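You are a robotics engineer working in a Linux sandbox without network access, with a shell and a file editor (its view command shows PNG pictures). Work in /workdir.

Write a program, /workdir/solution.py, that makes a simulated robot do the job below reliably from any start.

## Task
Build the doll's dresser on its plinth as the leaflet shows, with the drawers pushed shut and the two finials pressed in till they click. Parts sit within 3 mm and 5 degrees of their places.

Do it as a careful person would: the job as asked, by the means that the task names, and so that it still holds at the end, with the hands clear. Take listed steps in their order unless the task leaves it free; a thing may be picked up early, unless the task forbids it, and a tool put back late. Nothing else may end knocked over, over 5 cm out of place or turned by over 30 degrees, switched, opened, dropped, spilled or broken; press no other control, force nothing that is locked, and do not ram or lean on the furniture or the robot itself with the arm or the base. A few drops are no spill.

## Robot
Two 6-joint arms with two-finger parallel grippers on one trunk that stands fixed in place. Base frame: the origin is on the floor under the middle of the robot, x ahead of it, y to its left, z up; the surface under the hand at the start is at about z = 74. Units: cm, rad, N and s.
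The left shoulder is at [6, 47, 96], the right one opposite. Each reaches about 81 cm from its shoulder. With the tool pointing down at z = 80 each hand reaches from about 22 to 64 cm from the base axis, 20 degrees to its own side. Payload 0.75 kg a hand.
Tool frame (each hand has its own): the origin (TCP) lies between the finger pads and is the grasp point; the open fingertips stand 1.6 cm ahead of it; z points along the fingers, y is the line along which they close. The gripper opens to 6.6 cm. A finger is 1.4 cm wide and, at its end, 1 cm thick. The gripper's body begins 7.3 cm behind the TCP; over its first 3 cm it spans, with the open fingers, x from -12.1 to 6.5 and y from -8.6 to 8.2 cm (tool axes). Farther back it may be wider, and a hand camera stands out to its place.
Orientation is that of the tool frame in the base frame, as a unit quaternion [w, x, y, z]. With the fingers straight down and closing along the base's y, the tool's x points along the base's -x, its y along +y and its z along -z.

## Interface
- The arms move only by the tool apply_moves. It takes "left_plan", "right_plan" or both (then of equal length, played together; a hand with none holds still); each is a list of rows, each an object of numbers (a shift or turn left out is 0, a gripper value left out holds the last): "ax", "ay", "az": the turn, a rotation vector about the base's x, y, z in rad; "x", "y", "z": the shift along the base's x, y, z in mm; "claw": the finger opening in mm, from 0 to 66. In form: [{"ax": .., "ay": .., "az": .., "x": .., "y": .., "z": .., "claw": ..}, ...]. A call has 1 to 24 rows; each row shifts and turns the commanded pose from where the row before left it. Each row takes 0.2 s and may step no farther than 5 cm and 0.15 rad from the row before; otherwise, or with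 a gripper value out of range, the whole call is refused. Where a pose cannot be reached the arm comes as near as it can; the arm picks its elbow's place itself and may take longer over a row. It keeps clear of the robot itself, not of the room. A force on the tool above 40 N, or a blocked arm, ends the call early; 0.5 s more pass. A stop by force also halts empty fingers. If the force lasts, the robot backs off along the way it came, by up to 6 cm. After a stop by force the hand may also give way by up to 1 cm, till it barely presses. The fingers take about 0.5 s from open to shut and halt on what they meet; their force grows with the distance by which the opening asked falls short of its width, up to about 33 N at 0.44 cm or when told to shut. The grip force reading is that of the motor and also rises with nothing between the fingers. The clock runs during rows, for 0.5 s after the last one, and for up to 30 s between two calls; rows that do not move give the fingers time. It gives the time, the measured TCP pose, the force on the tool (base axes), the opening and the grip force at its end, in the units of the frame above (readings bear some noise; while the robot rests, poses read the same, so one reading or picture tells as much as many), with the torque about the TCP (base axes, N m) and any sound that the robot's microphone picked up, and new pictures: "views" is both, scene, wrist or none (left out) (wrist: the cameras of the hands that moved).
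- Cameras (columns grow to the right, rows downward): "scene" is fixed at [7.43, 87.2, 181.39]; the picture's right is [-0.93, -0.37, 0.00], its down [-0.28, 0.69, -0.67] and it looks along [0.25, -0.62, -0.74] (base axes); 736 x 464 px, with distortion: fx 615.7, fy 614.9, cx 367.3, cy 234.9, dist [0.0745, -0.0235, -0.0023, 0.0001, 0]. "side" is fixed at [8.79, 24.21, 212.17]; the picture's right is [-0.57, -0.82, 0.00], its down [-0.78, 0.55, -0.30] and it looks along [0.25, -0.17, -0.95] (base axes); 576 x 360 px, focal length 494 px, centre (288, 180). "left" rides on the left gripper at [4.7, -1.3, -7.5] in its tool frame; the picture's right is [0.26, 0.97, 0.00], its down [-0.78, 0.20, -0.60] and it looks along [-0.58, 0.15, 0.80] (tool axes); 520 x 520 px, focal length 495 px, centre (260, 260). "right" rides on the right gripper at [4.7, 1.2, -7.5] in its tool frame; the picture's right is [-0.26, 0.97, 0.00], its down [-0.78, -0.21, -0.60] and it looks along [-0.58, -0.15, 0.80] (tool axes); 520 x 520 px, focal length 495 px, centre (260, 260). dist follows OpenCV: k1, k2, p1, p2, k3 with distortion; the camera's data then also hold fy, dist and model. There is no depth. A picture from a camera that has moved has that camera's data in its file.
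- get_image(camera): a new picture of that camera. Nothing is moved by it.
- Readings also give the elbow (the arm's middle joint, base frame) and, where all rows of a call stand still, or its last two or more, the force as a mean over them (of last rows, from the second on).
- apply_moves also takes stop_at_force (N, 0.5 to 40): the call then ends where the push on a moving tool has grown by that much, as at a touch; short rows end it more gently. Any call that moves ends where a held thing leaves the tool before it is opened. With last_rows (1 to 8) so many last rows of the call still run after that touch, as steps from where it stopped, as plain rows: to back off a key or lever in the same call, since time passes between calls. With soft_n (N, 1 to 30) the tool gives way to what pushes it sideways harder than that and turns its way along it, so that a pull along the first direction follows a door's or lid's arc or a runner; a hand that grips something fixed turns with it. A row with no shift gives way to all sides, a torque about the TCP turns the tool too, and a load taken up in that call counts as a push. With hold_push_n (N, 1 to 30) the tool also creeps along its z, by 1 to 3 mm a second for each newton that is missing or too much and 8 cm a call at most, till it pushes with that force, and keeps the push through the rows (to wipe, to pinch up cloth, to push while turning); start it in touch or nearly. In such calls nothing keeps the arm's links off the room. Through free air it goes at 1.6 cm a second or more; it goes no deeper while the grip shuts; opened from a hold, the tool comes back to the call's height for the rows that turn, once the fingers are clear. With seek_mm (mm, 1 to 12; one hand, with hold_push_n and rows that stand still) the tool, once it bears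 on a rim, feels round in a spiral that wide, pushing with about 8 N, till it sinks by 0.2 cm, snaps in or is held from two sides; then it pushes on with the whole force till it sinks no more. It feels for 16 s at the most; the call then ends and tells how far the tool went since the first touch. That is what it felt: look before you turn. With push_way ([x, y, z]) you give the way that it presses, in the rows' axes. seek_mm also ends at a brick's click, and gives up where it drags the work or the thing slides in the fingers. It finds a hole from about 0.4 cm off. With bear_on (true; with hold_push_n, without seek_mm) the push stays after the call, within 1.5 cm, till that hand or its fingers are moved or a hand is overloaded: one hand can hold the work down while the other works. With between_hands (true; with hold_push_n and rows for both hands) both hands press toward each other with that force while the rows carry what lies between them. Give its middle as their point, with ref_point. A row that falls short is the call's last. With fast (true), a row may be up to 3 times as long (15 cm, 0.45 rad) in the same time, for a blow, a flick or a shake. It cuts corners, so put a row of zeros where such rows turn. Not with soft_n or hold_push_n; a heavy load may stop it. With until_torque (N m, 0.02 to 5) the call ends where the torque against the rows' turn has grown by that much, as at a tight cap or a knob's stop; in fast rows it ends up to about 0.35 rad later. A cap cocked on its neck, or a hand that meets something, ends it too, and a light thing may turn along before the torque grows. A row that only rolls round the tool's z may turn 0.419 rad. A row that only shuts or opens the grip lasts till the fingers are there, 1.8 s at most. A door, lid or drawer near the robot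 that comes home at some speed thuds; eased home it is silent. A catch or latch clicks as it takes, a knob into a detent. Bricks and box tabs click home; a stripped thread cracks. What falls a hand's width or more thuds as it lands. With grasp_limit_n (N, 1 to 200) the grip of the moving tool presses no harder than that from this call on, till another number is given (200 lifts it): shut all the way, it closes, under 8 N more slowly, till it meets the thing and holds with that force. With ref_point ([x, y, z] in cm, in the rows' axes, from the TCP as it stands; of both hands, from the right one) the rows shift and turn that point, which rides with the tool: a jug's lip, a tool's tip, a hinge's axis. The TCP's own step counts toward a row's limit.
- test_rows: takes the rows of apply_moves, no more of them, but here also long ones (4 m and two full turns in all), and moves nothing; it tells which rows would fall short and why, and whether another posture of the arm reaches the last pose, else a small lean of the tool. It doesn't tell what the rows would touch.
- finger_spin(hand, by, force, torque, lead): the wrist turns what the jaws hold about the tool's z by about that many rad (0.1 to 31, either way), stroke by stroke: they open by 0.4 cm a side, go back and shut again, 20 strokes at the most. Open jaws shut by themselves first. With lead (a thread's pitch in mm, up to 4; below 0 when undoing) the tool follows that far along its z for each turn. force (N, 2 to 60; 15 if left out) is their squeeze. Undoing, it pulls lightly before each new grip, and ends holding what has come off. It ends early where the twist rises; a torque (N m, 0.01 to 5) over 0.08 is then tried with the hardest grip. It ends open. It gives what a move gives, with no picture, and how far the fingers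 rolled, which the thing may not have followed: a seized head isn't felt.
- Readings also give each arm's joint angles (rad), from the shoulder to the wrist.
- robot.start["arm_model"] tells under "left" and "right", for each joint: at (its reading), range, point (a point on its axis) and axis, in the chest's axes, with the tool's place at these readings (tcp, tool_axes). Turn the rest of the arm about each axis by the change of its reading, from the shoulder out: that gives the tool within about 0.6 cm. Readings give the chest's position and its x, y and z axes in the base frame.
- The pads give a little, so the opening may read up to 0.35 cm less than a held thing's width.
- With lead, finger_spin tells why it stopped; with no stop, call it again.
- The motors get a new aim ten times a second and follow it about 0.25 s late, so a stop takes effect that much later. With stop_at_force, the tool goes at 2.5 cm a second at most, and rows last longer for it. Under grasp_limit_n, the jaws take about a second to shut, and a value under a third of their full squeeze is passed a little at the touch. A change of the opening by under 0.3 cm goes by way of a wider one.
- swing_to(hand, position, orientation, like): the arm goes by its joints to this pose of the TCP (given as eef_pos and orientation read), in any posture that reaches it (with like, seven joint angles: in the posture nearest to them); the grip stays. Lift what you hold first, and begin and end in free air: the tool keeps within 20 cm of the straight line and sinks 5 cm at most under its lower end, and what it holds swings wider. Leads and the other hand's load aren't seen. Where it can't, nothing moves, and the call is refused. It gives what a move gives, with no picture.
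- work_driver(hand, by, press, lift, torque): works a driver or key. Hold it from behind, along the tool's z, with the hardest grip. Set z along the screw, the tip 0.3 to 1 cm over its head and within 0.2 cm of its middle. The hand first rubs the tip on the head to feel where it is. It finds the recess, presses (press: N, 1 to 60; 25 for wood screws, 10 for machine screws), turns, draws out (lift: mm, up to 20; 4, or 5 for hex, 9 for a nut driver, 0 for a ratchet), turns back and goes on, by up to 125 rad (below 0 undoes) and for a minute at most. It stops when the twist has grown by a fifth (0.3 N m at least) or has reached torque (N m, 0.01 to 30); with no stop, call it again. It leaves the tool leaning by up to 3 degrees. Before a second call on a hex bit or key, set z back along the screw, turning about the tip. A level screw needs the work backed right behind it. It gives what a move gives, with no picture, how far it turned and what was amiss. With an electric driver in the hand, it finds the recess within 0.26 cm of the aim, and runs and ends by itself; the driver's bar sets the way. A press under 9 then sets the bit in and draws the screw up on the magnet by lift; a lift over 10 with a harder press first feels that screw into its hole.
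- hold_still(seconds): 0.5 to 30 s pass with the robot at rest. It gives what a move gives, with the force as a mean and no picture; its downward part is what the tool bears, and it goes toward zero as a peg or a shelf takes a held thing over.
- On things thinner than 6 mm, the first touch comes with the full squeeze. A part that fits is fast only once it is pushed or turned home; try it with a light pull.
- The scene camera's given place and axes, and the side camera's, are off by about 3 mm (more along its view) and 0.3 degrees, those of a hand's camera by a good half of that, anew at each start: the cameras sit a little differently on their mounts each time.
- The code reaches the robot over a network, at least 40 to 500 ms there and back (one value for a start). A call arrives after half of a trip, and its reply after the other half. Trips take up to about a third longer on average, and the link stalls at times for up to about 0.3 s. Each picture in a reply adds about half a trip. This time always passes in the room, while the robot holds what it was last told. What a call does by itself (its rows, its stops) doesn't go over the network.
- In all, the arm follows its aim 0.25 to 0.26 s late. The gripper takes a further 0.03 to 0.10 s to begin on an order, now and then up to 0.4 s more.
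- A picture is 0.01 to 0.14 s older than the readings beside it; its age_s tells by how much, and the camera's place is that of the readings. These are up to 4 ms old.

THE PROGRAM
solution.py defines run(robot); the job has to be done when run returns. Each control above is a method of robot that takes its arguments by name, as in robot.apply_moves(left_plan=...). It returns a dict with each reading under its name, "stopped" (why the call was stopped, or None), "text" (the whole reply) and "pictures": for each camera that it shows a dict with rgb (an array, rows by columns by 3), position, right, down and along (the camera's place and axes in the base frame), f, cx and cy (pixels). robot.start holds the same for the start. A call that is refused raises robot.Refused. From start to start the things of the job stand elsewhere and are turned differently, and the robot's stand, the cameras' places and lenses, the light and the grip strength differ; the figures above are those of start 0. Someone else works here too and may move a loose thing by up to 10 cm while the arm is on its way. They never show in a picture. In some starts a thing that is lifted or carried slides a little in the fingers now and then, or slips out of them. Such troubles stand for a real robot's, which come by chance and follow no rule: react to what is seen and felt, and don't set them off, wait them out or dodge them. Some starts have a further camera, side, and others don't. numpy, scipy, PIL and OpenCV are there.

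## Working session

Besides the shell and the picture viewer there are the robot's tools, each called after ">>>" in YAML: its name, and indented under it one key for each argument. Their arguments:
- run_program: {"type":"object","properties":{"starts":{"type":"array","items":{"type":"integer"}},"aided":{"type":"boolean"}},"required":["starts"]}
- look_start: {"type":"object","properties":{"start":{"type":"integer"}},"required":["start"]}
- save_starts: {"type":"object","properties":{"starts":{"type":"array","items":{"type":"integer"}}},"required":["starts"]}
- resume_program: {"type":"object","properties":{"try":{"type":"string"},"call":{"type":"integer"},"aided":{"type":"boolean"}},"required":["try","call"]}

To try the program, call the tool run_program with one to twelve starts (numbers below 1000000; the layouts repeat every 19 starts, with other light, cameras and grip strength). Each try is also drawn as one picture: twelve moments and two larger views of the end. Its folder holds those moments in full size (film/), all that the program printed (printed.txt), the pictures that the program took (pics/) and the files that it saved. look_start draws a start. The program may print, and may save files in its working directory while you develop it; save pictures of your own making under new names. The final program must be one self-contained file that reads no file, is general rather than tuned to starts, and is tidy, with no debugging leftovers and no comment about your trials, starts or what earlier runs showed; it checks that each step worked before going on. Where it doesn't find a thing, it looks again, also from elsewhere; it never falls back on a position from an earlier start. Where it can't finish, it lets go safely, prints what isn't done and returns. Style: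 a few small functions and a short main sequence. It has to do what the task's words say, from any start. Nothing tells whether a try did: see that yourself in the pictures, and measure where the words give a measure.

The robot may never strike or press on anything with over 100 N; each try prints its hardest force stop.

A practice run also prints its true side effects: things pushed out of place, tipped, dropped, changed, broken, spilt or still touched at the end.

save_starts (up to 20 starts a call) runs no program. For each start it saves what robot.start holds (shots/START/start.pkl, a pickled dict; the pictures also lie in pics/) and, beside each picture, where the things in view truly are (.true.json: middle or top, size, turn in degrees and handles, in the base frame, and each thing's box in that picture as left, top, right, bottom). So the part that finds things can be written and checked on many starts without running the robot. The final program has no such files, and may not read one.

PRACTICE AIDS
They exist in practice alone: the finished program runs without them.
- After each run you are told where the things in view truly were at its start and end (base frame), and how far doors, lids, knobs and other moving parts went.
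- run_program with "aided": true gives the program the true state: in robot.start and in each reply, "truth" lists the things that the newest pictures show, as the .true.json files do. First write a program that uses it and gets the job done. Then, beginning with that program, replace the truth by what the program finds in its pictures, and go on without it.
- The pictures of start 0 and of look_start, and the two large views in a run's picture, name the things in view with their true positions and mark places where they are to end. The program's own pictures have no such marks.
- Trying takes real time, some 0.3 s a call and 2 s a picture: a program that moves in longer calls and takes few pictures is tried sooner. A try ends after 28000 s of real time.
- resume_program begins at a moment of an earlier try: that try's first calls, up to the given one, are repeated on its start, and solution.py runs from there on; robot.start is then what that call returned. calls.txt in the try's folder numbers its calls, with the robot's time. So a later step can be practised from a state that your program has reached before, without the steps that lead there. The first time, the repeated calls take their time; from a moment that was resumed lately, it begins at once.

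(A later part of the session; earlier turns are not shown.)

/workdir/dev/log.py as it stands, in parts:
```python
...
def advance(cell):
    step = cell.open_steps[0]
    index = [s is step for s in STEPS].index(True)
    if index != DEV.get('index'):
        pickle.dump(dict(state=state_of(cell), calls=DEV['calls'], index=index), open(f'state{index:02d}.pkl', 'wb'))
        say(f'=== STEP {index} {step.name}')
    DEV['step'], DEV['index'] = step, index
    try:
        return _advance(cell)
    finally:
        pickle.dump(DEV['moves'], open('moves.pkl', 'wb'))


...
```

>>> run_program:
  starts: [114,115,116,117,118,119,120,121,122,123,124,125]
  aided: true

```text
start 114: the program ran to its end; ended at 970 s after 327 calls; force stops 0; side effects: none; picture: runs/025_start114/film.png
truly, at the start (base frame, cm): cupboard side middle [37.7, 20.0, 81.1], turned -90.0 degrees; cupboard side middle [37.7, 24.7, 81.1], turned -90.0 degrees; cupboard side middle [37.7, 29.4, 81.1], turned -90.0 degrees; drawer shelf middle [50.5, -10.7, 77.6], turned -90.0 degrees; dresser worktop middle [59.2, -10.7, 77.8], turned -90.0 degrees; back panel middle [60.8, 33.0, 85.0], turned -90.0 degrees; red doll drawer middle [44.5, 11.7, 78.0], turned -108.0 degrees; red doll drawer middle [46.3, 29.0, 78.0], turned -63.0 degrees; blue doll drawer middle [45.5, -23.3, 78.0], turned -90.0 degrees; blue doll drawer middle [36.5, -23.3, 78.0], turned -90.0 degrees; rack side middle [37.4, 34.5, 81.6], turned -90.0 degrees; rack side middle [37.4, 39.0, 81.6], turned -90.0 degrees; plate shelf middle [36.5, -10.7, 77.6], turned -90.0 degrees; plate shelf middle [54.9, 29.0, 77.6], turned -90.0 degrees; cornice middle [43.0, -10.7, 77.8], turned -90.0 degrees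; finial middle [54.5, -23.3, 78.3], turned -90.0 degrees
truly, at the end (base frame, cm): cupboard side middle [53.7, 1.3, 81.4], turned -90.0 degrees; cupboard side middle [37.7, 24.7, 81.1], turned -90.0 degrees; cupboard side middle [53.6, 13.7, 81.4], turned -90.0 degrees; drawer shelf middle [50.5, -10.7, 77.6], turned -90.0 degrees; dresser worktop middle [54.0, 7.5, 85.4], turned -90.0 degrees; back panel middle [60.8, 33.0, 85.0], turned -90.0 degrees; red doll drawer middle [44.5, 11.7, 78.0], turned -108.0 degrees; red doll drawer middle [46.3, 29.0, 78.0], turned -63.0 degrees; blue doll drawer middle [45.5, -23.3, 78.0], turned -90.0 degrees; blue doll drawer middle [36.5, -23.3, 78.0], turned -90.0 degrees; rack side middle [54.7, 1.3, 89.9], turned -90.0 degrees; rack side middle [54.7, 13.7, 89.9], turned -90.0 degrees; plate shelf middle [36.6, -10.8, 77.6], turned -87.0 degrees; plate shelf middle [54.9, 29.0, 77.6], turned -90.0 degrees; cornice middle [54.8, 7.5, 94.4], turned 90.0 degrees; finial middle [54.8, 3.5, 95.7], turned -90.0 degrees
[327 970s] real 2061 cpu 302 step 7 | Trying again: the right arm stopped: injected drop. | Trying again: the cornice has slipped out of the fingers. | Trying again: the right arm stopped: injected drop. | Trying again: the finial has slipped out of the fingers. | Trying again: the finial is not where it was. | end

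start 115: the program ran to its end; ended at 1414 s after 418 calls; force stops 0; side effects: none; picture: runs/025_start115/film.png
truly, at the start (base frame, cm): cupboard side middle [32.7, 20.0, 81.1], turned -90.0 degrees; cupboard side middle [32.7, 24.7, 81.1], turned -90.0 degrees; cupboard side middle [32.7, 29.4, 81.1], turned -90.0 degrees; drawer shelf middle [45.5, -10.7, 77.6], turned -90.0 degrees; dresser worktop middle [54.2, -10.7, 77.8], turned -90.0 degrees; back panel middle [55.8, 33.0, 85.0], turned -90.0 degrees; red doll drawer middle [38.9, 13.7, 78.0], turned 41.0 degrees; red doll drawer middle [43.4, 28.6, 78.0], turned 104.0 degrees; blue doll drawer middle [38.4, 2.2, 78.0], turned 56.0 degrees; blue doll drawer middle [31.5, -23.3, 78.0], turned -90.0 degrees; rack side middle [32.4, 34.5, 81.6], turned -90.0 degrees; rack side middle [32.4, 39.0, 81.6], turned -90.0 degrees; plate shelf middle [31.5, -10.7, 77.6], turned -90.0 degrees; plate shelf middle [49.9, 29.0, 77.6], turned -90.0 degrees; cornice middle [38.0, -10.7, 77.8], turned -90.0 degrees; finial middle [49.5, -23.3, 78.3], turned -90.0 degrees
truly, at the end (base frame, cm): cupboard side middle [48.6, 13.7, 81.4], turned -90.0 degrees; cupboard side middle [48.7, 7.4, 81.4], turned -90.0 degrees; cupboard side middle [48.7, 1.2, 81.4], turned -90.0 degrees; drawer shelf middle [48.6, 7.5, 81.4], turned -90.0 degrees; dresser worktop middle [49.0, 7.5, 85.4], turned -90.0 degrees; back panel middle [51.2, 7.5, 85.4], turned -90.0 degrees; red doll drawer middle [41.2, 37.5, 78.0], turned 150.0 degrees; red doll drawer middle [43.4, 28.6, 78.0], turned 104.0 degrees; blue doll drawer middle [38.4, 2.2, 78.0], turned 56.0 degrees; blue doll drawer middle [31.5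, -23.3, 78.0], turned -90.0 degrees; rack side middle [32.4, 34.5, 81.6], turned -90.0 degrees; rack side middle [32.4, 39.0, 81.6], turned -90.0 degrees; plate shelf middle [31.5, -10.7, 77.6], turned -90.0 degrees; plate shelf middle [49.9, 29.0, 77.6], turned -90.0 degrees; cornice middle [38.1, -10.7, 77.8], turned -90.0 degrees; finial middle [49.5, -23.3, 78.3], turned -90.0 degrees
[418 1413s] real 2934 cpu 429 step 5 | Trying again: the cupboard side has slipped out of the fingers. | Trying again: the cupboard side has slipped out of the fingers. | Trying again: the cupboard side is not where it was. | Trying again: the left arm stopped: injected drop. | Trying again: the worktop has slipped out of the fingers. | Trying again: the left arm stopped: injected drop. | end

start 116: the program ran to its end; ended at 1164 s after 340 calls; force stops 0; side effects: none; picture: runs/025_start116/film.png
truly, at the start (base frame, cm): cupboard side middle [32.7, 15.0, 81.1], turned -90.0 degrees; cupboard side middle [32.7, 19.7, 81.1], turned -90.0 degrees; cupboard side middle [32.7, 24.4, 81.1], turned -90.0 degrees; drawer shelf middle [45.5, -15.7, 77.6], turned -90.0 degrees; dresser worktop middle [54.2, -15.7, 77.8], turned -90.0 degrees; back panel middle [55.8, 28.0, 85.0], turned -90.0 degrees; red doll drawer middle [37.1, 7.7, 78.0], turned 8.0 degrees; red doll drawer middle [39.8, 31.4, 78.0], turned 120.0 degrees; blue doll drawer middle [43.9, -27.6, 78.0], turned -105.0 degrees; blue doll drawer middle [30.6, -27.6, 78.0], turned 75.0 degrees; rack side middle [32.4, 29.5, 81.6], turned -90.0 degrees; rack side middle [32.4, 34.0, 81.6], turned -90.0 degrees; plate shelf middle [31.5, -15.7, 77.6], turned -90.0 degrees; plate shelf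 middle [49.9, 24.0, 77.6], turned -90.0 degrees; cornice middle [38.0, -15.7, 77.8], turned -90.0 degrees; finial middle [49.5, -28.3, 78.3], turned -90.0 degrees
truly, at the end (base frame, cm): cupboard side middle [48.6, -3.7, 81.4], turned -90.0 degrees; cupboard side middle [48.6, 8.7, 81.4], turned -90.0 degrees; cupboard side middle [32.7, 24.4, 81.1], turned -90.0 degrees; drawer shelf middle [45.5, -15.7, 77.6], turned -90.0 degrees; dresser worktop middle [49.0, 2.5, 85.4], turned -90.0 degrees; back panel middle [55.8, 28.0, 85.0], turned -90.0 degrees; red doll drawer middle [37.1, 7.7, 78.0], turned 8.0 degrees; red doll drawer middle [39.8, 31.4, 78.0], turned 120.0 degrees; blue doll drawer middle [43.9, -27.6, 78.0], turned -105.0 degrees; blue doll drawer middle [30.6, -27.6, 78.0], turned 75.0 degrees; rack side middle [49.7, -3.7, 89.9], turned -91.0 degrees; rack side middle [49.7, 8.7, 89.9], turned -90.0 degrees; plate shelf middle [31.5, -15.7, 77.6], turned -90.0 degrees; plate shelf middle [49.9, 24.0, 77.6], turned -90.0 degrees; cornice middle [49.9, 2.5, 94.4], turned -90.0 degrees; finial middle [49.1, -26.4, 77.2], turned 109.0 degrees
[340 1164s] real 4393 cpu 1268 step 7 | top has slipped out of the fingers. | Trying again: the cornice has slipped out of the fingers. | Trying again: the finial has slipped out of the fingers. | Trying again: the finial has slipped out of the fingers. | Trying again: the finial is not where it was. | Trying again: the finial can be neither gripped nor pushed as it lies. | Trying again: the finial can be neither gripped nor pushed as it lies. | Trying again: the finial can be neither gripped nor pushed as it lies. | SKIP finial | end

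start 117: the program ran to its end; ended at 1497 s after 437 calls; force stops 0; side effects: none; picture: runs/025_start117/film.png
truly, at the start (base frame, cm): cupboard side middle [37.7, 25.0, 81.1], turned -90.0 degrees; cupboard side middle [37.7, 29.7, 81.1], turned -90.0 degrees; cupboard side middle [37.7, 34.4, 81.1], turned -90.0 degrees; drawer shelf middle [50.5, -5.7, 77.6], turned -90.0 degrees; dresser worktop middle [59.2, -5.7, 77.8], turned -90.0 degrees; back panel middle [60.8, 38.0, 85.0], turned -90.0 degrees; red doll drawer middle [38.2, 8.0, 78.0], turned -173.0 degrees; red doll drawer middle [47.5, 41.3, 78.0], turned -117.0 degrees; blue doll drawer middle [45.5, -18.3, 78.0], turned -90.0 degrees; blue doll drawer middle [36.5, -18.3, 78.0], turned -90.0 degrees; rack side middle [37.4, 39.5, 81.6], turned -90.0 degrees; rack side middle [37.4, 44.0, 81.6], turned -90.0 degrees; plate shelf middle [36.5, -5.7, 77.6], turned -90.0 degrees; plate shelf middle [54.9, 34.0, 77.6], turned -90.0 degrees; cornice middle [43.0, -5.7, 77.8], turned -90.0 degrees; finial middle [54.5, -18.3, 78.3], turned -90.0 degrees
truly, at the end (base frame, cm): cupboard side middle [53.6, 6.3, 81.4], turned -90.0 degrees; cupboard side middle [53.6, 18.7, 81.4], turned -90.0 degrees; cupboard side middle [37.7, 34.4, 81.1], turned -90.0 degrees; drawer shelf middle [50.5, -5.7, 77.6], turned -90.0 degrees; dresser worktop middle [54.0, 12.5, 85.4], turned -90.0 degrees; back panel middle [60.8, 38.0, 85.0], turned -90.0 degrees; red doll drawer middle [38.2, 8.0, 78.0], turned -173.0 degrees; red doll drawer middle [47.5, 41.2, 78.0], turned -117.0 degrees; blue doll drawer middle [45.5, -18.3, 78.0], turned -90.0 degrees; blue doll drawer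 middle [36.5, -18.3, 78.0], turned -90.0 degrees; rack side middle [54.7, 6.3, 89.9], turned -90.0 degrees; rack side middle [54.7, 18.7, 89.9], turned -90.0 degrees; plate shelf middle [54.7, 12.5, 88.6], turned -90.0 degrees; plate shelf middle [54.7, 12.5, 91.4], turned -90.0 degrees; cornice middle [44.0, -4.1, 77.8], turned -90.0 degrees; finial middle [60.0, -18.3, 78.3], turned -90.0 degrees
[437 1497s] real 3991 cpu 763 step 7 | pped out of the fingers. | Trying again: no free way for the left arm. | Trying again: the left arm stopped: injected drop. | Trying again: the cornice has slipped out of the fingers. | Trying again: the cornice can be neither gripped nor pushed as it lies. | Trying again: the cornice can be neither gripped nor pushed as it lies. | Trying again: the cornice can be neither gripped nor pushed as it lies. | Trying again: the cornice can be neither gripped nor pushed as it lies. | SKIP cornice | end

start 118: the program ran to its end; ended at 1545 s after 320 calls; force stops 1, the hardest at 59 N; side effects: dr side2 on the floor; picture: runs/025_start118/film.png
truly, at the start (base frame, cm): cupboard side middle [32.7, 30.0, 81.1], turned -90.0 degrees; cupboard side middle [32.7, 34.7, 81.1], turned -90.0 degrees; cupboard side middle [32.7, 39.4, 81.1], turned -90.0 degrees; drawer shelf middle [45.5, -0.7, 77.6], turned -90.0 degrees; dresser worktop middle [54.2, -0.7, 77.8], turned -90.0 degrees; back panel middle [55.8, 43.0, 85.0], turned -90.0 degrees; red doll drawer middle [32.1, 20.6, 78.0], turned 40.0 degrees; red doll drawer middle [39.6, 35.6, 78.0], turned 0.0 degrees; blue doll drawer middle [40.5, -13.3, 78.0], turned -90.0 degrees; blue doll drawer middle [31.5, -13.3, 78.0], turned -90.0 degrees; rack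 side middle [32.4, 44.5, 81.6], turned -90.0 degrees; rack side middle [32.4, 49.0, 81.6], turned -90.0 degrees; plate shelf middle [31.5, -0.7, 77.6], turned -90.0 degrees; plate shelf middle [49.9, 39.0, 77.6], turned -90.0 degrees; cornice middle [38.0, -0.7, 77.8], turned -90.0 degrees; finial middle [49.5, -13.3, 78.3], turned -90.0 degrees
truly, at the end (base frame, cm): cupboard side middle [48.6, 11.3, 81.4], turned -91.0 degrees; cupboard side middle [48.6, 17.5, 81.4], turned -90.0 degrees; cupboard side middle [36.9, 69.3, 0.3], turned 71.0 degrees; drawer shelf middle [45.4, -0.7, 77.6], turned -90.0 degrees; dresser worktop middle [54.2, -0.7, 77.8], turned -90.0 degrees; back panel middle [55.8, 43.0, 85.0], turned -90.0 degrees; red doll drawer middle [32.1, 20.6, 78.0], turned 40.0 degrees; red doll drawer middle [39.6, 35.6, 78.0], turned 1.0 degrees; blue doll drawer middle [40.5, -13.3, 78.0], turned -90.0 degrees; blue doll drawer middle [31.5, -13.3, 78.0], turned -90.0 degrees; rack side middle [32.4, 44.5, 81.6], turned -90.0 degrees; rack side middle [32.4, 49.0, 81.6], turned -90.0 degrees; plate shelf middle [31.5, -0.7, 77.6], turned -90.0 degrees; plate shelf middle [49.9, 39.0, 77.6], turned -90.0 degrees; cornice middle [38.0, -0.7, 77.8], turned -90.0 degrees; finial middle [49.5, -13.3, 78.3], turned -90.0 degrees
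[319 1544s] real 3900 cpu 834 step 2 | n. | Traceback (most recent call last):
  File "solution.py", line 2383, in run
    globals().get('dev_run', _run)(Spy(robot))
    ~~~~~~~~~~~~~~~~~~~~~~~~~~~~~~^^^^^^^^^^^^
  File "solution.py", line 2450, in dev_run
    build(cell)
    ~~~~~^^^^^^
  File "solution.py", line 2163, in build
    advance(cell)
    ~~~~~~~^^^^^^
  File "solution.py", line 2427, in advance
    if DEV['t'] > CAP: raise SystemError('time cap')
                       ^^^^^^^^^^^^^^^^^^^^^^^^^^^^^
SystemError: time cap

start 119: the program ran to its end; ended at 1432 s after 441 calls; force stops 0; side effects: none; picture: runs/025_start119/film.png
truly, at the start (base frame, cm): cupboard side middle [32.7, 15.0, 81.1], turned -90.0 degrees; cupboard side middle [32.7, 19.7, 81.1], turned -90.0 degrees; cupboard side middle [32.7, 24.4, 81.1], turned -90.0 degrees; drawer shelf middle [45.5, -15.7, 77.6], turned -90.0 degrees; dresser worktop middle [54.2, -15.7, 77.8], turned -90.0 degrees; back panel middle [55.8, 28.0, 85.0], turned -90.0 degrees; red doll drawer middle [43.2, 30.8, 78.0], turned -70.0 degrees; red doll drawer middle [40.3, 6.3, 78.0], turned -103.0 degrees; blue doll drawer middle [39.4, -2.2, 78.0], turned 120.0 degrees; blue doll drawer middle [30.7, -4.4, 78.0], turned -3.0 degrees; rack side middle [32.4, 29.5, 81.6], turned -90.0 degrees; rack side middle [32.4, 34.0, 81.6], turned -90.0 degrees; plate shelf middle [31.5, -15.7, 77.6], turned -90.0 degrees; plate shelf middle [49.9, 24.0, 77.6], turned -90.0 degrees; cornice middle [38.0, -15.7, 77.8], turned -90.0 degrees; finial middle [49.5, -28.3, 78.3], turned -90.0 degrees
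truly, at the end (base frame, cm): cupboard side middle [48.7, -3.7, 81.4], turned -90.0 degrees; cupboard side middle [48.7, 8.7, 81.4], turned -90.0 degrees; cupboard side middle [48.7, 2.5, 81.4], turned -90.0 degrees; drawer shelf middle [48.6, 2.5, 81.4], turned -90.0 degrees; dresser worktop middle [49.0, 2.5, 85.4], turned -90.0 degrees; back panel middle [51.2, 2.6, 85.4], turned -90.0 degrees; red doll drawer middle [43.2, 30.8, 78.0], turned -70.0 degrees; red doll drawer middle [41.0, 21.5, 78.0], turned 0.0 degrees; blue doll drawer middle [39.4, -2.2, 78.0], turned 120.0 degrees; blue doll drawer middle [30.7, -4.4, 78.0], turned -3.0 degrees; rack side middle [32.4, 29.5, 81.6], turned -90.0 degrees; rack side middle [32.4, 34.0, 81.6], turned -90.0 degrees; plate shelf middle [31.5, -15.7, 77.6], turned -90.0 degrees; plate shelf middle [49.9, 24.0, 77.6], turned -90.0 degrees; cornice middle [38.1, -15.7, 77.8], turned -90.0 degrees; finial middle [49.5, -28.3, 78.3], turned -90.0 degrees
[441 1432s] real 3263 cpu 546 step 5 | Trying again: the cupboard side has slipped out of the fingers. | Trying again: the cupboard side has slipped out of the fingers. | Trying again: the right arm stopped: injected drop. | Trying again: the drawer shelf has slipped out of the fingers. | Trying again: the drawer shelf is not where it was. | Trying again: the drawer shelf has shifted in the fingers. | Trying again: the worktop has slipped out of the fingers. | Trying again: the left arm stopped: injected drop. | end

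start 120: the program ran to its end; ended at 1481 s after 461 calls; force stops 0; side effects: none; picture: runs/025_start120/film.png
truly, at the start (base frame, cm): cupboard side middle [42.7, 30.0, 81.1], turned -90.0 degrees; cupboard side middle [42.7, 34.7, 81.1], turned -90.0 degrees; cupboard side middle [42.7, 39.4, 81.1], turned -90.0 degrees; drawer shelf middle [55.5, -0.7, 77.6], turned -90.0 degrees; dresser worktop middle [64.2, -0.7, 77.8], turned -90.0 degrees; back panel middle [65.8, 43.0, 85.0], turned -90.0 degrees; red doll drawer middle [47.7, 14.1, 78.0], turned -105.0 degrees; red doll drawer middle [49.7, 45.7, 78.0], turned -112.0 degrees; blue doll drawer middle [50.5, -13.3, 78.0], turned -90.0 degrees; blue doll drawer middle [41.5, -13.3, 78.0], turned -90.0 degrees; rack side middle [42.4, 44.5, 81.6], turned -90.0 degrees; rack side middle [42.4, 49.0, 81.6], turned -90.0 degrees; plate shelf middle [41.5, -0.7, 77.6], turned -90.0 degrees; plate shelf middle [59.9, 39.0, 77.6], turned -90.0 degrees; cornice middle [48.0, -0.7, 77.8], turned -90.0 degrees; finial middle [59.5, -13.3, 78.3], turned -90.0 degrees
truly, at the end (base frame, cm): cupboard side middle [54.5, 13.2, 77.7], turned 180.0 degrees; cupboard side middle [58.8, 11.3, 81.4], turned -91.0 degrees; cupboard side middle [58.8, 17.5, 81.4], turned -91.0 degrees; drawer shelf middle [58.9, 17.5, 81.4], turned -92.0 degrees; dresser worktop middle [65.1, 3.1, 77.8], turned -93.0 degrees; back panel middle [56.6, 39.3, 77.8], turned 12.0 degrees; red doll drawer middle [51.1, 25.2, 78.0], turned -174.0 degrees; red doll drawer middle [47.2, 48.0, 78.0], turned -120.0 degrees; blue doll drawer middle [50.5, -13.3, 78.0], turned -90.0 degrees; blue doll drawer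 middle [41.5, -13.2, 78.0], turned -90.0 degrees; rack side middle [42.6, 44.6, 81.6], turned -90.0 degrees; rack side middle [42.6, 49.1, 81.6], turned -90.0 degrees; plate shelf middle [41.6, -0.6, 77.6], turned -90.0 degrees; plate shelf middle [58.4, 40.9, 77.5], turned -88.0 degrees; cornice middle [48.2, -0.6, 77.8], turned -90.0 degrees; finial middle [59.5, -13.3, 78.3], turned -90.0 degrees
  return _methods._mean(a, axis=axis, dtype=dtype,
  ret = ret.dtype.type(ret / rcount)
[461 1481s] real 3968 cpu 634 step 3 | ushed as it lies. | Trying again: the worktop can be neither gripped nor pushed as it lies. | SKIP worktop | Trying again: the left arm stopped: injected drop. | Trying again: the left arm stopped: stopped in row 10 (left hand): the held thing left the tool; the commanded pose is now the measured one. | Trying again: the back panel is not where it was. | Trying again: no view for the right camera. | Trying again: the back panel could not be brought to its place as it lay. | SKIP back panel | end

start 121: the program ran to its end; ended at 1548 s after 462 calls; force stops 0; side effects: dr side2 is still touched; picture: runs/025_start121/film.png
truly, at the start (base frame, cm): cupboard side middle [37.7, 15.0, 81.1], turned -90.0 degrees; cupboard side middle [37.7, 19.7, 81.1], turned -90.0 degrees; cupboard side middle [37.7, 24.4, 81.1], turned -90.0 degrees; drawer shelf middle [50.5, -15.7, 77.6], turned -90.0 degrees; dresser worktop middle [59.2, -15.7, 77.8], turned -90.0 degrees; back panel middle [60.8, 28.0, 85.0], turned -90.0 degrees; red doll drawer middle [48.6, 18.9, 78.0], turned 0.0 degrees; red doll drawer middle [48.9, 32.5, 78.0], turned 174.0 degrees; blue doll drawer middle [45.5, -28.3, 78.0], turned -90.0 degrees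; blue doll drawer middle [45.6, 4.0, 78.0], turned -92.0 degrees; rack side middle [37.4, 29.5, 81.6], turned -90.0 degrees; rack side middle [37.4, 34.0, 81.6], turned -90.0 degrees; plate shelf middle [36.5, -15.7, 77.6], turned -90.0 degrees; plate shelf middle [54.9, 24.0, 77.6], turned -90.0 degrees; cornice middle [43.0, -15.7, 77.8], turned -90.0 degrees; finial middle [54.5, -28.3, 78.3], turned -90.0 degrees
truly, at the end (base frame, cm): cupboard side middle [44.5, -4.0, 76.8], turned 34.0 degrees; cupboard side middle [50.7, 3.0, 79.6], turned 179.0 degrees; cupboard side middle [53.8, -4.0, 83.1], turned -90.0 degrees; drawer shelf middle [50.5, -15.7, 77.6], turned -90.0 degrees; dresser worktop middle [37.7, 3.6, 77.4], turned -98.0 degrees; back panel middle [60.8, 28.0, 85.0], turned -90.0 degrees; red doll drawer middle [48.6, 18.9, 78.0], turned 0.0 degrees; red doll drawer middle [48.9, 32.5, 78.0], turned 174.0 degrees; blue doll drawer middle [45.5, -28.3, 78.0], turned -90.0 degrees; blue doll drawer middle [45.6, 4.0, 78.0], turned -92.0 degrees; rack side middle [34.2, -2.0, 76.8], turned -106.0 degrees; rack side middle [40.2, 22.1, 77.7], turned -1.0 degrees; plate shelf middle [44.3, 25.5, 79.2], turned 30.0 degrees; plate shelf middle [54.9, 24.0, 77.6], turned -90.0 degrees; cornice middle [43.1, -15.7, 77.8], turned -90.0 degrees; finial middle [54.5, -28.3, 78.3], turned -90.0 degrees
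[462 1547s] real 4189 cpu 674 step 5 | n. | Traceback (most recent call last):
  File "solution.py", line 2383, in run
    globals().get('dev_run', _run)(Spy(robot))
    ~~~~~~~~~~~~~~~~~~~~~~~~~~~~~~^^^^^^^^^^^^
  File "solution.py", line 2450, in dev_run
    build(cell)
    ~~~~~^^^^^^
  File "solution.py", line 2163, in build
    advance(cell)
    ~~~~~~~^^^^^^
  File "solution.py", line 2427, in advance
    if DEV['t'] > CAP: raise SystemError('time cap')
                       ^^^^^^^^^^^^^^^^^^^^^^^^^^^^^
SystemError: time cap

start 122: the program ran to its end; ended at 1198 s after 331 calls; force stops 0; side effects: none; picture: runs/025_start122/film.png
truly, at the start (base frame, cm): cupboard side middle [37.7, 20.0, 81.1], turned -90.0 degrees; cupboard side middle [37.7, 24.7, 81.1], turned -90.0 degrees; cupboard side middle [37.7, 29.4, 81.1], turned -90.0 degrees; drawer shelf middle [50.5, -10.7, 77.6], turned -90.0 degrees; dresser worktop middle [59.2, -10.7, 77.8], turned -90.0 degrees; back panel middle [60.8, 33.0, 85.0], turned -90.0 degrees; red doll drawer middle [42.1, 4.3, 78.0], turned 28.0 degrees; red doll drawer middle [45.2, 36.8, 78.0], turned 66.0 degrees; blue doll drawer middle [45.5, -23.3, 78.0], turned -90.0 degrees; blue doll drawer middle [36.5, -23.3, 78.0], turned -90.0 degrees; rack side middle [37.4, 34.5, 81.6], turned -90.0 degrees; rack side middle [37.4, 39.0, 81.6], turned -90.0 degrees; plate shelf middle [36.5, -10.7, 77.6], turned -90.0 degrees; plate shelf middle [54.9, 29.0, 77.6], turned -90.0 degrees; cornice middle [43.0, -10.7, 77.8], turned -90.0 degrees; finial middle [54.5, -23.3, 78.3], turned -90.0 degrees
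truly, at the end (base frame, cm): cupboard side middle [53.7, 1.3, 81.4], turned -90.0 degrees; cupboard side middle [53.7, 13.7, 81.4], turned -90.0 degrees; cupboard side middle [37.7, 29.4, 81.1], turned -90.0 degrees; drawer shelf middle [50.4, -10.7, 77.6], turned -90.0 degrees; dresser worktop middle [54.0, 7.5, 85.4], turned -90.0 degrees; back panel middle [60.8, 33.0, 85.0], turned -90.0 degrees; red doll drawer middle [42.1, 4.3, 78.0], turned 28.0 degrees; red doll drawer middle [45.2, 36.8, 78.0], turned 66.0 degrees; blue doll drawer middle [45.5, -23.3, 78.0], turned -90.0 degrees; blue doll drawer middle [36.5, -23.3, 78.0], turned -90.0 degrees; rack side middle [54.7, 1.3, 89.9], turned -90.0 degrees; rack side middle [54.7, 13.7, 89.9], turned -90.0 degrees; plate shelf middle [36.5, -10.7, 77.6], turned -90.0 degrees; plate shelf middle [54.9, 29.0, 77.6], turned -90.0 degrees; cornice middle [54.9, 7.5, 94.4], turned -90.0 degrees; finial middle [54.8, 11.5, 95.7], turned -131.0 degrees
[331 1198s] real 4202 cpu 1137 step 7 | e has slipped out of the fingers. | Trying again: the right arm does not get its fingers round the cornice. | Trying again: the right arm stopped: injected drop. | Trying again: the finial has slipped out of the fingers. | Trying again: no finial is to be seen. | Trying again: the finial can be neither gripped nor pushed as it lies. | Trying again: the finial can be neither gripped nor pushed as it lies. | Trying again: the finial can be neither gripped nor pushed as it lies. | SKIP finial | end

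start 123: the program ran to its end; ended at 1349 s after 397 calls; force stops 0; side effects: none; picture: runs/025_start123/film.png
truly, at the start (base frame, cm): cupboard side middle [32.7, 15.0, 81.1], turned -90.0 degrees; cupboard side middle [32.7, 19.7, 81.1], turned -90.0 degrees; cupboard side middle [32.7, 24.4, 81.1], turned -90.0 degrees; drawer shelf middle [45.5, -15.7, 77.6], turned -90.0 degrees; dresser worktop middle [54.2, -15.7, 77.8], turned -90.0 degrees; back panel middle [55.8, 28.0, 85.0], turned -90.0 degrees; red doll drawer middle [33.1, 5.6, 78.0], turned -103.0 degrees; red doll drawer middle [39.7, 32.2, 78.0], turned 175.0 degrees; blue doll drawer middle [43.8, -27.4, 78.0], turned -94.0 degrees; blue doll drawer middle [31.5, -28.3, 78.0], turned -90.0 degrees; rack side middle [32.4, 29.5, 81.6], turned -90.0 degrees; rack side middle [32.4, 34.0, 81.6], turned -90.0 degrees; plate shelf middle [31.5, -15.7, 77.6], turned -90.0 degrees; plate shelf middle [49.9, 24.0, 77.6], turned -90.0 degrees; cornice middle [38.0, -15.7, 77.8], turned -90.0 degrees; finial middle [49.5, -28.3, 78.3], turned -90.0 degrees
truly, at the end (base frame, cm): cupboard side middle [48.7, 8.7, 81.4], turned -90.0 degrees; cupboard side middle [48.6, -3.7, 81.4], turned -90.0 degrees; cupboard side middle [32.7, 24.4, 81.1], turned -90.0 degrees; drawer shelf middle [45.1, -15.1, 77.6], turned -90.0 degrees; dresser worktop middle [49.0, 2.5, 85.4], turned -90.0 degrees; back panel middle [55.8, 28.0, 85.0], turned -90.0 degrees; red doll drawer middle [33.1, 5.6, 78.0], turned -102.0 degrees; red doll drawer middle [39.7, 32.2, 78.0], turned 175.0 degrees; blue doll drawer middle [43.8, -27.4, 78.0], turned -94.0 degrees; blue doll drawer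 middle [31.5, -28.3, 78.0], turned -90.0 degrees; rack side middle [49.7, -3.7, 89.9], turned -89.0 degrees; rack side middle [49.7, 8.7, 89.9], turned -90.0 degrees; plate shelf middle [31.5, -15.7, 77.6], turned -90.0 degrees; plate shelf middle [49.9, 24.0, 77.6], turned -90.0 degrees; cornice middle [49.9, 2.5, 94.4], turned -90.0 degrees; finial middle [49.8, -1.5, 95.7], turned -126.0 degrees
[397 1348s] real 2919 cpu 437 step 7 | Trying again: the worktop has slipped out of the fingers. | Trying again: the cornice has slipped out of the fingers. | Trying again: the right arm does not get its fingers round the cornice. | Trying again: the right arm does not get its fingers round the cornice. | Trying again: the finial has slipped out of the fingers. | Trying again: the finial has slipped out of the fingers. | Trying again: the finial is not where it was. | end

start 124: the program ran to its end; ended at 1627 s after 645 calls; force stops 0; side effects: dr rack1 is still touched; picture: runs/025_start124/film.png
truly, at the start (base frame, cm): cupboard side middle [32.7, 15.0, 81.1], turned -90.0 degrees; cupboard side middle [32.7, 19.7, 81.1], turned -90.0 degrees; cupboard side middle [32.7, 24.4, 81.1], turned -90.0 degrees; drawer shelf middle [45.5, -15.7, 77.6], turned -90.0 degrees; dresser worktop middle [54.2, -15.7, 77.8], turned -90.0 degrees; back panel middle [55.8, 28.0, 85.0], turned -90.0 degrees; red doll drawer middle [34.4, 10.0, 78.0], turned -100.0 degrees; red doll drawer middle [40.8, 27.5, 78.0], turned -90.0 degrees; blue doll drawer middle [40.5, -28.3, 78.0], turned -90.0 degrees; blue doll drawer middle [31.9, -28.6, 78.0], turned 144.0 degrees; rack side middle [32.4, 29.5, 81.6], turned -90.0 degrees; rack side middle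 [32.4, 34.0, 81.6], turned -90.0 degrees; plate shelf middle [31.5, -15.7, 77.6], turned -90.0 degrees; plate shelf middle [49.9, 24.0, 77.6], turned -90.0 degrees; cornice middle [38.0, -15.7, 77.8], turned -90.0 degrees; finial middle [49.5, -28.3, 78.3], turned -90.0 degrees
truly, at the end (base frame, cm): cupboard side middle [48.7, -4.4, 81.6], turned -90.0 degrees; cupboard side middle [48.7, 8.1, 81.4], turned -90.0 degrees; cupboard side middle [32.7, 24.3, 81.1], turned -90.0 degrees; drawer shelf middle [45.5, -15.8, 77.6], turned -90.0 degrees; dresser worktop middle [49.0, 1.3, 85.5], turned -90.0 degrees; back panel middle [55.8, 27.9, 85.0], turned -90.0 degrees; red doll drawer middle [34.4, 9.9, 78.0], turned -100.0 degrees; red doll drawer middle [40.8, 27.5, 78.0], turned -91.0 degrees; blue doll drawer middle [40.5, -28.4, 78.0], turned -90.0 degrees; blue doll drawer middle [31.9, -28.6, 78.0], turned 144.0 degrees; rack side middle [49.7, -4.7, 90.2], turned -92.0 degrees; rack side middle [49.9, 8.4, 91.3], turned -89.0 degrees; plate shelf middle [50.0, 1.3, 87.6], turned -93.0 degrees; plate shelf middle [49.9, 23.9, 77.6], turned -90.0 degrees; cornice middle [38.1, -15.8, 77.8], turned -90.0 degrees; finial middle [49.5, -28.4, 78.3], turned -90.0 degrees
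[645 1627s] real 4963 cpu 658 step 4 | n. | Traceback (most recent call last):
  File "solution.py", line 2383, in run
    globals().get('dev_run', _run)(Spy(robot))
    ~~~~~~~~~~~~~~~~~~~~~~~~~~~~~~^^^^^^^^^^^^
  File "solution.py", line 2450, in dev_run
    build(cell)
    ~~~~~^^^^^^
  File "solution.py", line 2163, in build
    advance(cell)
    ~~~~~~~^^^^^^
  File "solution.py", line 2427, in advance
    if DEV['t'] > CAP: raise SystemError('time cap')
                       ^^^^^^^^^^^^^^^^^^^^^^^^^^^^^
SystemError: time cap

start 125: the program ran to its end; ended at 1655 s after 500 calls; force stops 0; side effects: none; picture: runs/025_start125/film.png
truly, at the start (base frame, cm): cupboard side middle [37.7, 20.0, 81.1], turned -90.0 degrees; cupboard side middle [37.7, 24.7, 81.1], turned -90.0 degrees; cupboard side middle [37.7, 29.4, 81.1], turned -90.0 degrees; drawer shelf middle [50.5, -10.7, 77.6], turned -90.0 degrees; dresser worktop middle [59.2, -10.7, 77.8], turned -90.0 degrees; back panel middle [60.8, 33.0, 85.0], turned -90.0 degrees; red doll drawer middle [45.1, 18.5, 78.0], turned 172.0 degrees; red doll drawer middle [48.5, 31.4, 78.0], turned -84.0 degrees; blue doll drawer middle [36.6, 9.6, 78.0], turned -82.0 degrees; blue doll drawer middle [36.5, -23.3, 78.0], turned -90.0 degrees; rack side middle [37.4, 34.5, 81.6], turned -90.0 degrees; rack side middle [37.4, 39.0, 81.6], turned -90.0 degrees; plate shelf middle [36.5, -10.7, 77.6], turned -90.0 degrees; plate shelf middle [54.9, 29.0, 77.6], turned -90.0 degrees; cornice middle [43.0, -10.7, 77.8], turned -90.0 degrees; finial middle [54.5, -23.3, 78.3], turned -90.0 degrees
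truly, at the end (base frame, cm): cupboard side middle [53.6, 1.3, 81.4], turned -90.0 degrees; cupboard side middle [53.6, 13.7, 81.4], turned -90.0 degrees; cupboard side middle [37.7, 29.4, 81.1], turned -90.0 degrees; drawer shelf middle [50.4, -10.7, 77.6], turned -89.0 degrees; dresser worktop middle [54.0, 7.5, 85.4], turned -90.0 degrees; back panel middle [60.8, 33.0, 85.0], turned -90.0 degrees; red doll drawer middle [45.1, 18.5, 78.0], turned 172.0 degrees; red doll drawer middle [48.5, 31.4, 78.0], turned -84.0 degrees; blue doll drawer middle [36.6, 9.6, 78.0], turned -81.0 degrees; blue doll drawer middle [36.5, -23.3, 78.0], turned -90.0 degrees; rack side middle [54.7, 1.3, 89.9], turned -90.0 degrees; rack side middle [54.6, 13.7, 89.9], turned -90.0 degrees; plate shelf middle [36.5, -10.7, 77.6], turned -90.0 degrees; plate shelf middle [54.9, 29.0, 77.6], turned -90.0 degrees; cornice middle [54.7, 7.4, 94.4], turned -90.0 degrees; finial middle [54.8, 3.4, 93.0], turned -15.0 degrees
[500 1654s] real 3908 cpu 620 step 6 | s. | Traceback (most recent call last):
  File "solution.py", line 2383, in run
    globals().get('dev_run', _run)(Spy(robot))
    ~~~~~~~~~~~~~~~~~~~~~~~~~~~~~~^^^^^^^^^^^^
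  File "solution.py", line 2450, in dev_run
    build(cell)
    ~~~~~^^^^^^
  File "solution.py", line 2163, in build
    advance(cell)
    ~~~~~~~^^^^^^
  File "solution.py", line 2427, in advance
    if DEV['t'] > CAP: raise SystemError('time cap')
                       ^^^^^^^^^^^^^^^^^^^^^^^^^^^^^
SystemError: time cap
```

```bash
cd /workdir; for s in 114 115 116 117 118 119 120 121 122 123 124 125; do echo "== $s"; grep -E "DROP|SHOVE|=== STEP|PRINT|shove " runs/025_start$s/log.txt | sed -e 's/PRINT Trying again: /T: /' -e 's/=== STEP/S/' | cut -c1-110 | tr '\n' ';' | cut -c1-2600; echo; done
```

```text
== 114
[0 0s] DROPS [4, 14, 15, 16] SHOVES [];[1 0s] S 0 cupboard side;[30 92s] S 1 cupboard side;[53 142s] S 2 worktop;[62 168s] DROP worktop [ 0.36 -0.72  3.28];[64 171s] T: the right arm stopped: injected drop.;[108 280s] S 3 rack side;[132 336s] S 4 rack side;[157 396s] S 5 cornice;[170 437s] DROP cornice [-3.82  3.45  3.98];[177 457s] T: the cornice has slipped out of the fingers.;[230 631s] S 6 finial;[237 676s] DROP finial [0.01 0.07 2.31];[239 679s] T: the right arm stopped: injected drop.;[271 782s] S 7 finial;[280 814s] DROP finial [0.28 2.26 4.2 ];[287 835s] T: the finial has slipped out of the fingers.;[294 871s] T: the finial is not where it was.;[327 970s] PRINT end;

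== 115
[0 0s] DROPS [0, 1, 2, 4, 5] SHOVES [3];[1 0s] S 0 cupboard side;[15 67s] DROP cupboard side [ 1.05 -1.12  4.35];[22 88s] T: the cupboard side has slipped out of the fingers.;[64 255s] S 1 cupboard side;[72 279s] DROP cupboard side [ 0.52 -0.52  3.87];[80 305s] T: the cupboard side has slipped out of the fingers.;[138 513s] S 2 cupboard side;[155 589s] T: the cupboard side is not where it was.;[171 671s] DROP cupboard side [ 2.97 -1.07  5.05];[173 675s] T: the left arm stopped: injected drop.;[234 867s] shove drawer shelf at [ -3.5 -18.2   1.1];[247 915s] S 3 drawer shelf;[314 1121s] S 4 worktop;[323 1150s] DROP worktop [0.46 0.14 3.33];[331 1174s] T: the worktop has slipped out of the fingers.;[371 1308s] S 5 back panel;[378 1330s] DROP back panel [-0.2  -0.04  2.76];[380 1334s] T: the left arm stopped: injected drop.;[418 1413s] PRINT end;

== 116
[0 0s] DROPS [4, 14, 15, 16] SHOVES [];[1 0s] S 0 cupboard side;[37 113s] S 1 cupboard side;[64 174s] S 2 worktop;[75 208s] DROP worktop [0.69 0.74 4.63];[83 233s] T: the worktop has slipped out of the fingers.;[134 389s] S 3 rack side;[160 457s] S 4 rack side;[186 520s] S 5 cornice;[195 549s] DROP cornice [0.77 1.66 5.91];[202 570s] T: the cornice has slipped out of the fingers.;[249 755s] S 6 finial;[258 795s] DROP finial [0.43 1.53 3.96];[266 823s] T: the finial has slipped out of the fingers.;[298 927s] S 7 finial;[307 962s] DROP finial [0.75 3.11 4.87];[316 992s] T: the finial has slipped out of the fingers.;[323 1024s] T: the finial is not where it was.;[331 1053s] shove finial at [  0.17 -28.9    0.73];[331 1053s]    MISHAP in shove the finial can be neither gripped nor pushed as it lies;[331 1053s] T: the finial can be neither gripped nor pushed as it lies.;[334 1094s] shove finial at [  0.17 -28.9    0.73];[334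 1094s]    MISHAP in shove the finial can be neither gripped nor pushed as it lies;[334 1094s] T: the finial can be neither gripped nor pushed as it lies.;[336 1128s] shove finial at [  0.17 -28.9    0.73];[336 1128s]    MISHAP in shove the finial can be neither gripped nor pushed as it lies;[336 1128s] T: the finial can be neither gripped nor pushed as it lies.;[336 1128s] PRINT SKIP finial;[340 1164s] PRINT end;

== 117
[0 0s] DROPS [10, 11, 12, 13, 14] SHOVES [];[1 0s] S 0 cupboard side;[30 107s] S 1 cupboard side;[53 158s] S 2 worktop;[96 252s] S 3 rack side;[104 283s] DROP rack side [0.19 0.11 2.78];[106 286s] T: the left arm stopped: injected drop.;[115 318s] T: the rack side has shifted in the fingers.;[140 390s] S 4 rack side;[149 418s] DROP rack side [ 1.19 -0.95  4.44];[158 444s] T: the rack side has slipped out of the fingers.;[200 610s] S 5 plate shelf;[214 661s] DROP plate shelf [-2.59 -0.67  4.93];[222 684s] T: the plate shelf has slipped out of the fingers.;[291 932s] S 6 plate shelf;[291 932s] T: no free way for the left arm.;[300 983s] DROP plate shelf [0.01 0.08 5.81];[302 987s] T: the left arm stopped: injected drop.;[404 1288s] S 7 cornice;[416 1326s] DROP cornice [0.99 1.41 7.71];[422 1346s] T: the cornice has slipped out of the fingers.;[427 1356s] shove cornice at [-0.39 -0.24 11.65];[427 1356s]    MISHAP in shove the cornice can be neither gripped nor pushed as it lies;[427 1356s] T: the cornice can be neither gripped nor pushed as it lies.;[429 1395s] shove cornice at [-0.39 -0.24 11.65];[429 1395s]    MISHAP in shove the cornice can be neither gripped nor pushed as it lies;[429 1395s] T: the cornice can be neither gripped nor pushed as it lies.;[431 1428s] shove cornice at [-0.39 -0.24 11.65];[431 1428s]    MISHAP in shove the cornice can be neither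 gripped nor pushed as it lies;[431 1428s] T: the cornice can be neither gripped nor pushed as it lies.;[433 1461s] shove cornice at [-0.39 -0.24 11.65];[433 1461s]    MISHAP in shove the cornice can be neither gripped nor pushed as it lies;[433 1461s] T: the cornice can be neither gripped nor pushed as it lies.;[433 1461s] PRINT SKIP cornice;[437 1497s] PRINT end;

== 118
[0 0s] DROPS [0, 1, 2, 3, 4, 5] SHOVES [];[1 0s] S 0 cupboard side;[17 92s] DROP cupboard side [ 2.94 -0.75  5.45];[25 120s] T: the cupboard side has slipped out of the fingers.;[86 390s] S 1 cupboard side;[132 654s] DROP cupboard side [ 1.04 -0.62  3.99];[139 680s] T: the cupboard side has slipped out of the fingers.;[204 1016s] T: the cupboard side has shifted in the fingers.;[225 1078s] S 2 cupboard side;[253 1211s] T: no cupboard side is to be seen.;[293 1414s] T: no cupboard side is to be seen.;[319 1544s] T: no cupboard side is to be seen.;[319 1544s] PRINT Traceback (most recent call last):;

== 119
[0 0s] DROPS [0, 1, 2, 3, 4, 5] SHOVES [];[1 0s] S 0 cupboard side;[18 83s] DROP cupboard side [ 2.06 -2.3   5.97];[24 99s] T: the cupboard side has slipped out of the fingers.;[72 281s] S 1 cupboard side;[80 306s] DROP cupboard side [ 0.99 -0.86  4.14];[87 329s] T: the cupboard side has slipped out of the fingers.;[128 484s] S 2 cupboard side;[141 547s] DROP cupboard side [ 1.41 -2.53  4.42];[143 550s] T: the right arm stopped: injected drop.;[206 737s] S 3 drawer shelf;[231 814s] DROP drawer shelf [0.66 0.81 4.57];[238 836s] T: the drawer shelf has slipped out of the fingers.;[245 862s] T: the drawer shelf is not where it was.;[265 935s] T: the drawer shelf has shifted in the fingers.;[335 1142s] S 4 worktop;[344 1173s] DROP worktop [0.65 1.09 4.72];[351 1195s] T: the worktop has slipped out of the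 fingers.;[392 1322s] S 5 back panel;[399 1343s] DROP back panel [-0.23  0.02  2.31];[401 1347s] T: the left arm stopped: injected drop.;[441 1432s] PRINT end;

== 120
[0 0s] DROPS [0, 1, 2, 3, 4, 5] SHOVES [];[1 0s] S 0 cupboard side;[16 80s] DROP cupboard side [ 2.62 -2.01  3.69];[22 94s] T: the left arm stopped: stopped in row 13 (left hand): the held thing left the tool; the commanded p;[49 166s] S 1 cupboard side;[59 199s] DROP cupboard side [ 4.89 -3.52  3.94];[66 219s] T: the cupboard side has slipped out of the fingers.;[148 416s] T: the cupboard side does not go in.;[211 546s] T: the cupboard side does not go in.;[235 616s] S 2 cupboard side;[240 639s] T: the left arm was held up.;[247 654s] T: the left arm does not get there.;[257 686s] T: the left arm does not get there.;[267 712s] T: the left arm does not get there.;[277 742s] T: the left arm does not get there.;[277 742s] PRINT SKIP cupboard side;[311 829s] DROP drawer shelf [-6.51  2.04  5.61];[313 832s] T: the right arm stopped: injected drop.;[358 956s] S 3 worktop;[358 956s] shove worktop at [  5.2 -18.2   1.3];[368 1012s] T: the worktop could not be brought to its place as it lay.;[368 1012s] shove worktop at [  5.99 -14.41   1.33];[368 1012s]    MISHAP in shove the worktop can be neither gripped nor pushed as it lies;[368 1012s] T: the worktop can be neither gripped nor pushed as it lies.;[371 1054s] shove worktop at [  5.99 -14.41   1.33];[371 1054s]    MISHAP in shove the worktop can be neither gripped nor pushed as it lies;[371 1054s] T: the worktop can be neither gripped nor pushed as it lies.;[373 1087s] shove worktop at [  5.99 -14.41   1.33];[373 1087s]    MISHAP in shove the worktop can be neither gripped nor pushed as it lies;[373 1087s] T: the worktop can be neither gripped nor pushed as it lies.;[375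 1120s] shove worktop at [  5.99 -14.41   1.33];[375 1120s]    MISHAP in shove the worktop can be neither gripped nor pushed as it lies;[375 1120s] T: the worktop can be neither gripped nor pushed as it lies.;[375 1120s] PRINT SKIP worktop;[388 1180s] DROP back panel [-0.36 -0.02  1.63];[390 1184s] T: the left arm stopped: injected drop.;[392 1187s] T: the left arm stopped: stopped in row 10 (left hand): the held thing left the tool; the commande;[416 1283s] T: the back panel is not where it was.;[446 1413s] shove back panel at [-0.62 17.92  1.53];[453 1452s]    MISHAP in shove no view for the right camera;[453 1452s] T: no view for the right camera.;[455 1459s] shove back panel at [-1.53 21.9   1.53];[457 1467s] T: the back panel could not be brought to its place as it lay.;[457 1467s] PRINT SKIP back panel;[461 1481s] PRINT end;

== 121
[0 0s] DROPS [10, 11, 13, 14] SHOVES [12];[1 0s] S 0 cupboard side;[31 93s] S 1 cupboard side;[58 153s] S 2 worktop;[87 208s] S 3 rack side;[94 232s] DROP rack side [ 0.06 -0.13  3.34];[96 235s] T: the left arm stopped: injected drop.;[142 372s] S 4 rack side;[151 400s] DROP rack side [ 2.39 -2.02  4.96];[159 426s] T: the rack side has slipped out of the fingers.;[208 610s] shove plate shelf at [-17.5 -18.2   1.1];[221 653s] S 5 plate shelf;[272 801s] T: the plate shelf has shifted in the fingers.;[462 1547s] T: the cupboard side does not go in.;[462 1547s] PRINT Traceback (most recent call last):;

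== 122
[0 0s] DROPS [4, 14, 15, 16] SHOVES [];[1 0s] S 0 cupboard side;[29 100s] S 1 cupboard side;[52 150s] S 2 worktop;[60 173s] DROP worktop [-0.57  0.01  4.28];[62 176s] T: the right arm stopped: injected drop.;[92 250s] S 3 rack side;[114 298s] S 4 rack side;[136 349s] S 5 cornice;[146 387s] DROP cornice [-4.25  1.78  3.57];[153 408s] T: the cornice has slipped out of the fingers.;[170 497s] T: the right arm does not get its fingers round the cornice.;[211 594s] S 6 finial;[218 645s] DROP finial [-0.1  -0.02  2.73];[220 649s] T: the right arm stopped: injected drop.;[252 750s] S 7 finial;[261 784s] DROP finial [0.86 0.6  4.07];[268 806s] T: the finial has slipped out of the fingers.;[306 1005s] T: no finial is to be seen.;[322 1083s] shove finial at [ 12.09 -30.19  -1.62];[322 1083s]    MISHAP in shove the finial can be neither gripped nor pushed as it lies;[322 1083s] T: the finial can be neither gripped nor pushed as it lies.;[325 1129s] shove finial at [ 12.09 -30.19  -1.62];[325 1129s]    MISHAP in shove the finial can be neither gripped nor pushed as it lies;[325 1129s] T: the finial can be neither gripped nor pushed as it lies.;[327 1162s] shove finial at [ 12.09 -30.19  -1.62];[327 1162s]    MISHAP in shove the finial can be neither gripped nor pushed as it lies;[327 1162s] T: the finial can be neither gripped nor pushed as it lies.;[327 1162s] PRINT SKIP finial;[331 1198s] PRINT end;

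== 123
[0 0s] DROPS [4, 14, 15, 16] SHOVES [];[1 0s] S 0 cupboard side;[33 121s] S 1 cupboard side;[56 169s] S 2 worktop;[66 203s] DROP worktop [0.53 0.81 4.6 ];[74 228s] T: the worktop has slipped out of the fingers.;[109 330s] S 3 rack side;[133 395s] S 4 rack side;[157 458s] S 5 cornice;[166 488s] DROP cornice [1.96 3.15 6.18];[173 512s] T: the cornice has slipped out of the fingers.;[186 584s] T: the right arm does not get its fingers round the cornice.;[197 623s] T: the right arm does not get its fingers round the cornice.;[258 793s] S 6 finial;[266 829s] DROP finial [0.73 2.68 4.97];[273 852s] T: the finial has slipped out of the fingers.;[338 1143s] S 7 finial;[348 1181s] DROP finial [0.67 2.87 4.99];[355 1203s] T: the finial has slipped out of the fingers.;[363 1246s] T: the finial is not where it was.;[397 1348s] PRINT end;

== 124
[0 0s] DROPS [10, 11, 13] SHOVES [12, 14];[1 0s] S 0 cupboard side;[37 100s] S 1 cupboard side;[58 140s] S 2 worktop;[64 157s] T: the right arm stopped: stopped in row 12 (right hand): the held thing left the tool; the commande;[99 255s] S 3 rack side;[110 288s] DROP rack side [1.99 0.07 6.51];[119 317s] T: the rack side has slipped out of the fingers.;[163 490s] S 4 rack side;[170 512s] DROP rack side [ 0.05 -0.03  2.55];[172 516s] T: the left arm stopped: injected drop.;[183 560s] T: the rack side has shifted in the fingers.;[207 623s] shove plate shelf at [-17.5 -18.2   1.1];[217 654s] S 5 plate shelf;[246 736s] T: the left arm does not get there.;[414 1259s] T: the rack side does not go in.;[414 1259s] S 4 rack side;[483 1361s] T: the rack side does not go in.;[563 1489s] T: the rack side does not go in.;[645 1627s] T: the rack side does not go in.;[645 1627s] PRINT Traceback (most recent call last):;

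== 125
[0 0s] DROPS [4, 14, 15, 16] SHOVES [];[1 0s] S 0 cupboard side;[33 108s] S 1 cupboard side;[62 172s] S 2 worktop;[70 195s] DROP worktop [-0.48  0.04  2.89];[72 198s] T: the right arm stopped: injected drop.;[107 301s] S 3 rack side;[136 367s] S 4 rack side;[161 429s] S 5 cornice;[170 460s] DROP cornice [ 0.17 -0.25  2.69];[172 463s] T: the left arm stopped: injected drop.;[206 564s] S 6 finial;[215 620s] DROP finial [2.21 2.4  3.38];[222 644s] T: the finial has slipped out of the fingers.;[229 692s] T: the finial is not where it was.;[264 807s] S 7 finial;[272 834s] DROP finial [0.28 0.2  2.78];[274 837s] T: the right arm stopped: injected drop.;[314 972s] T: the finial is not in its joints.;[343 1115s] T: the finial is not where it was.;[343 1115s] S 6 finial;[418 1446s] T: the finial is not where it was.;[500 1654s] PRINT Traceback (most recent call last):;
```

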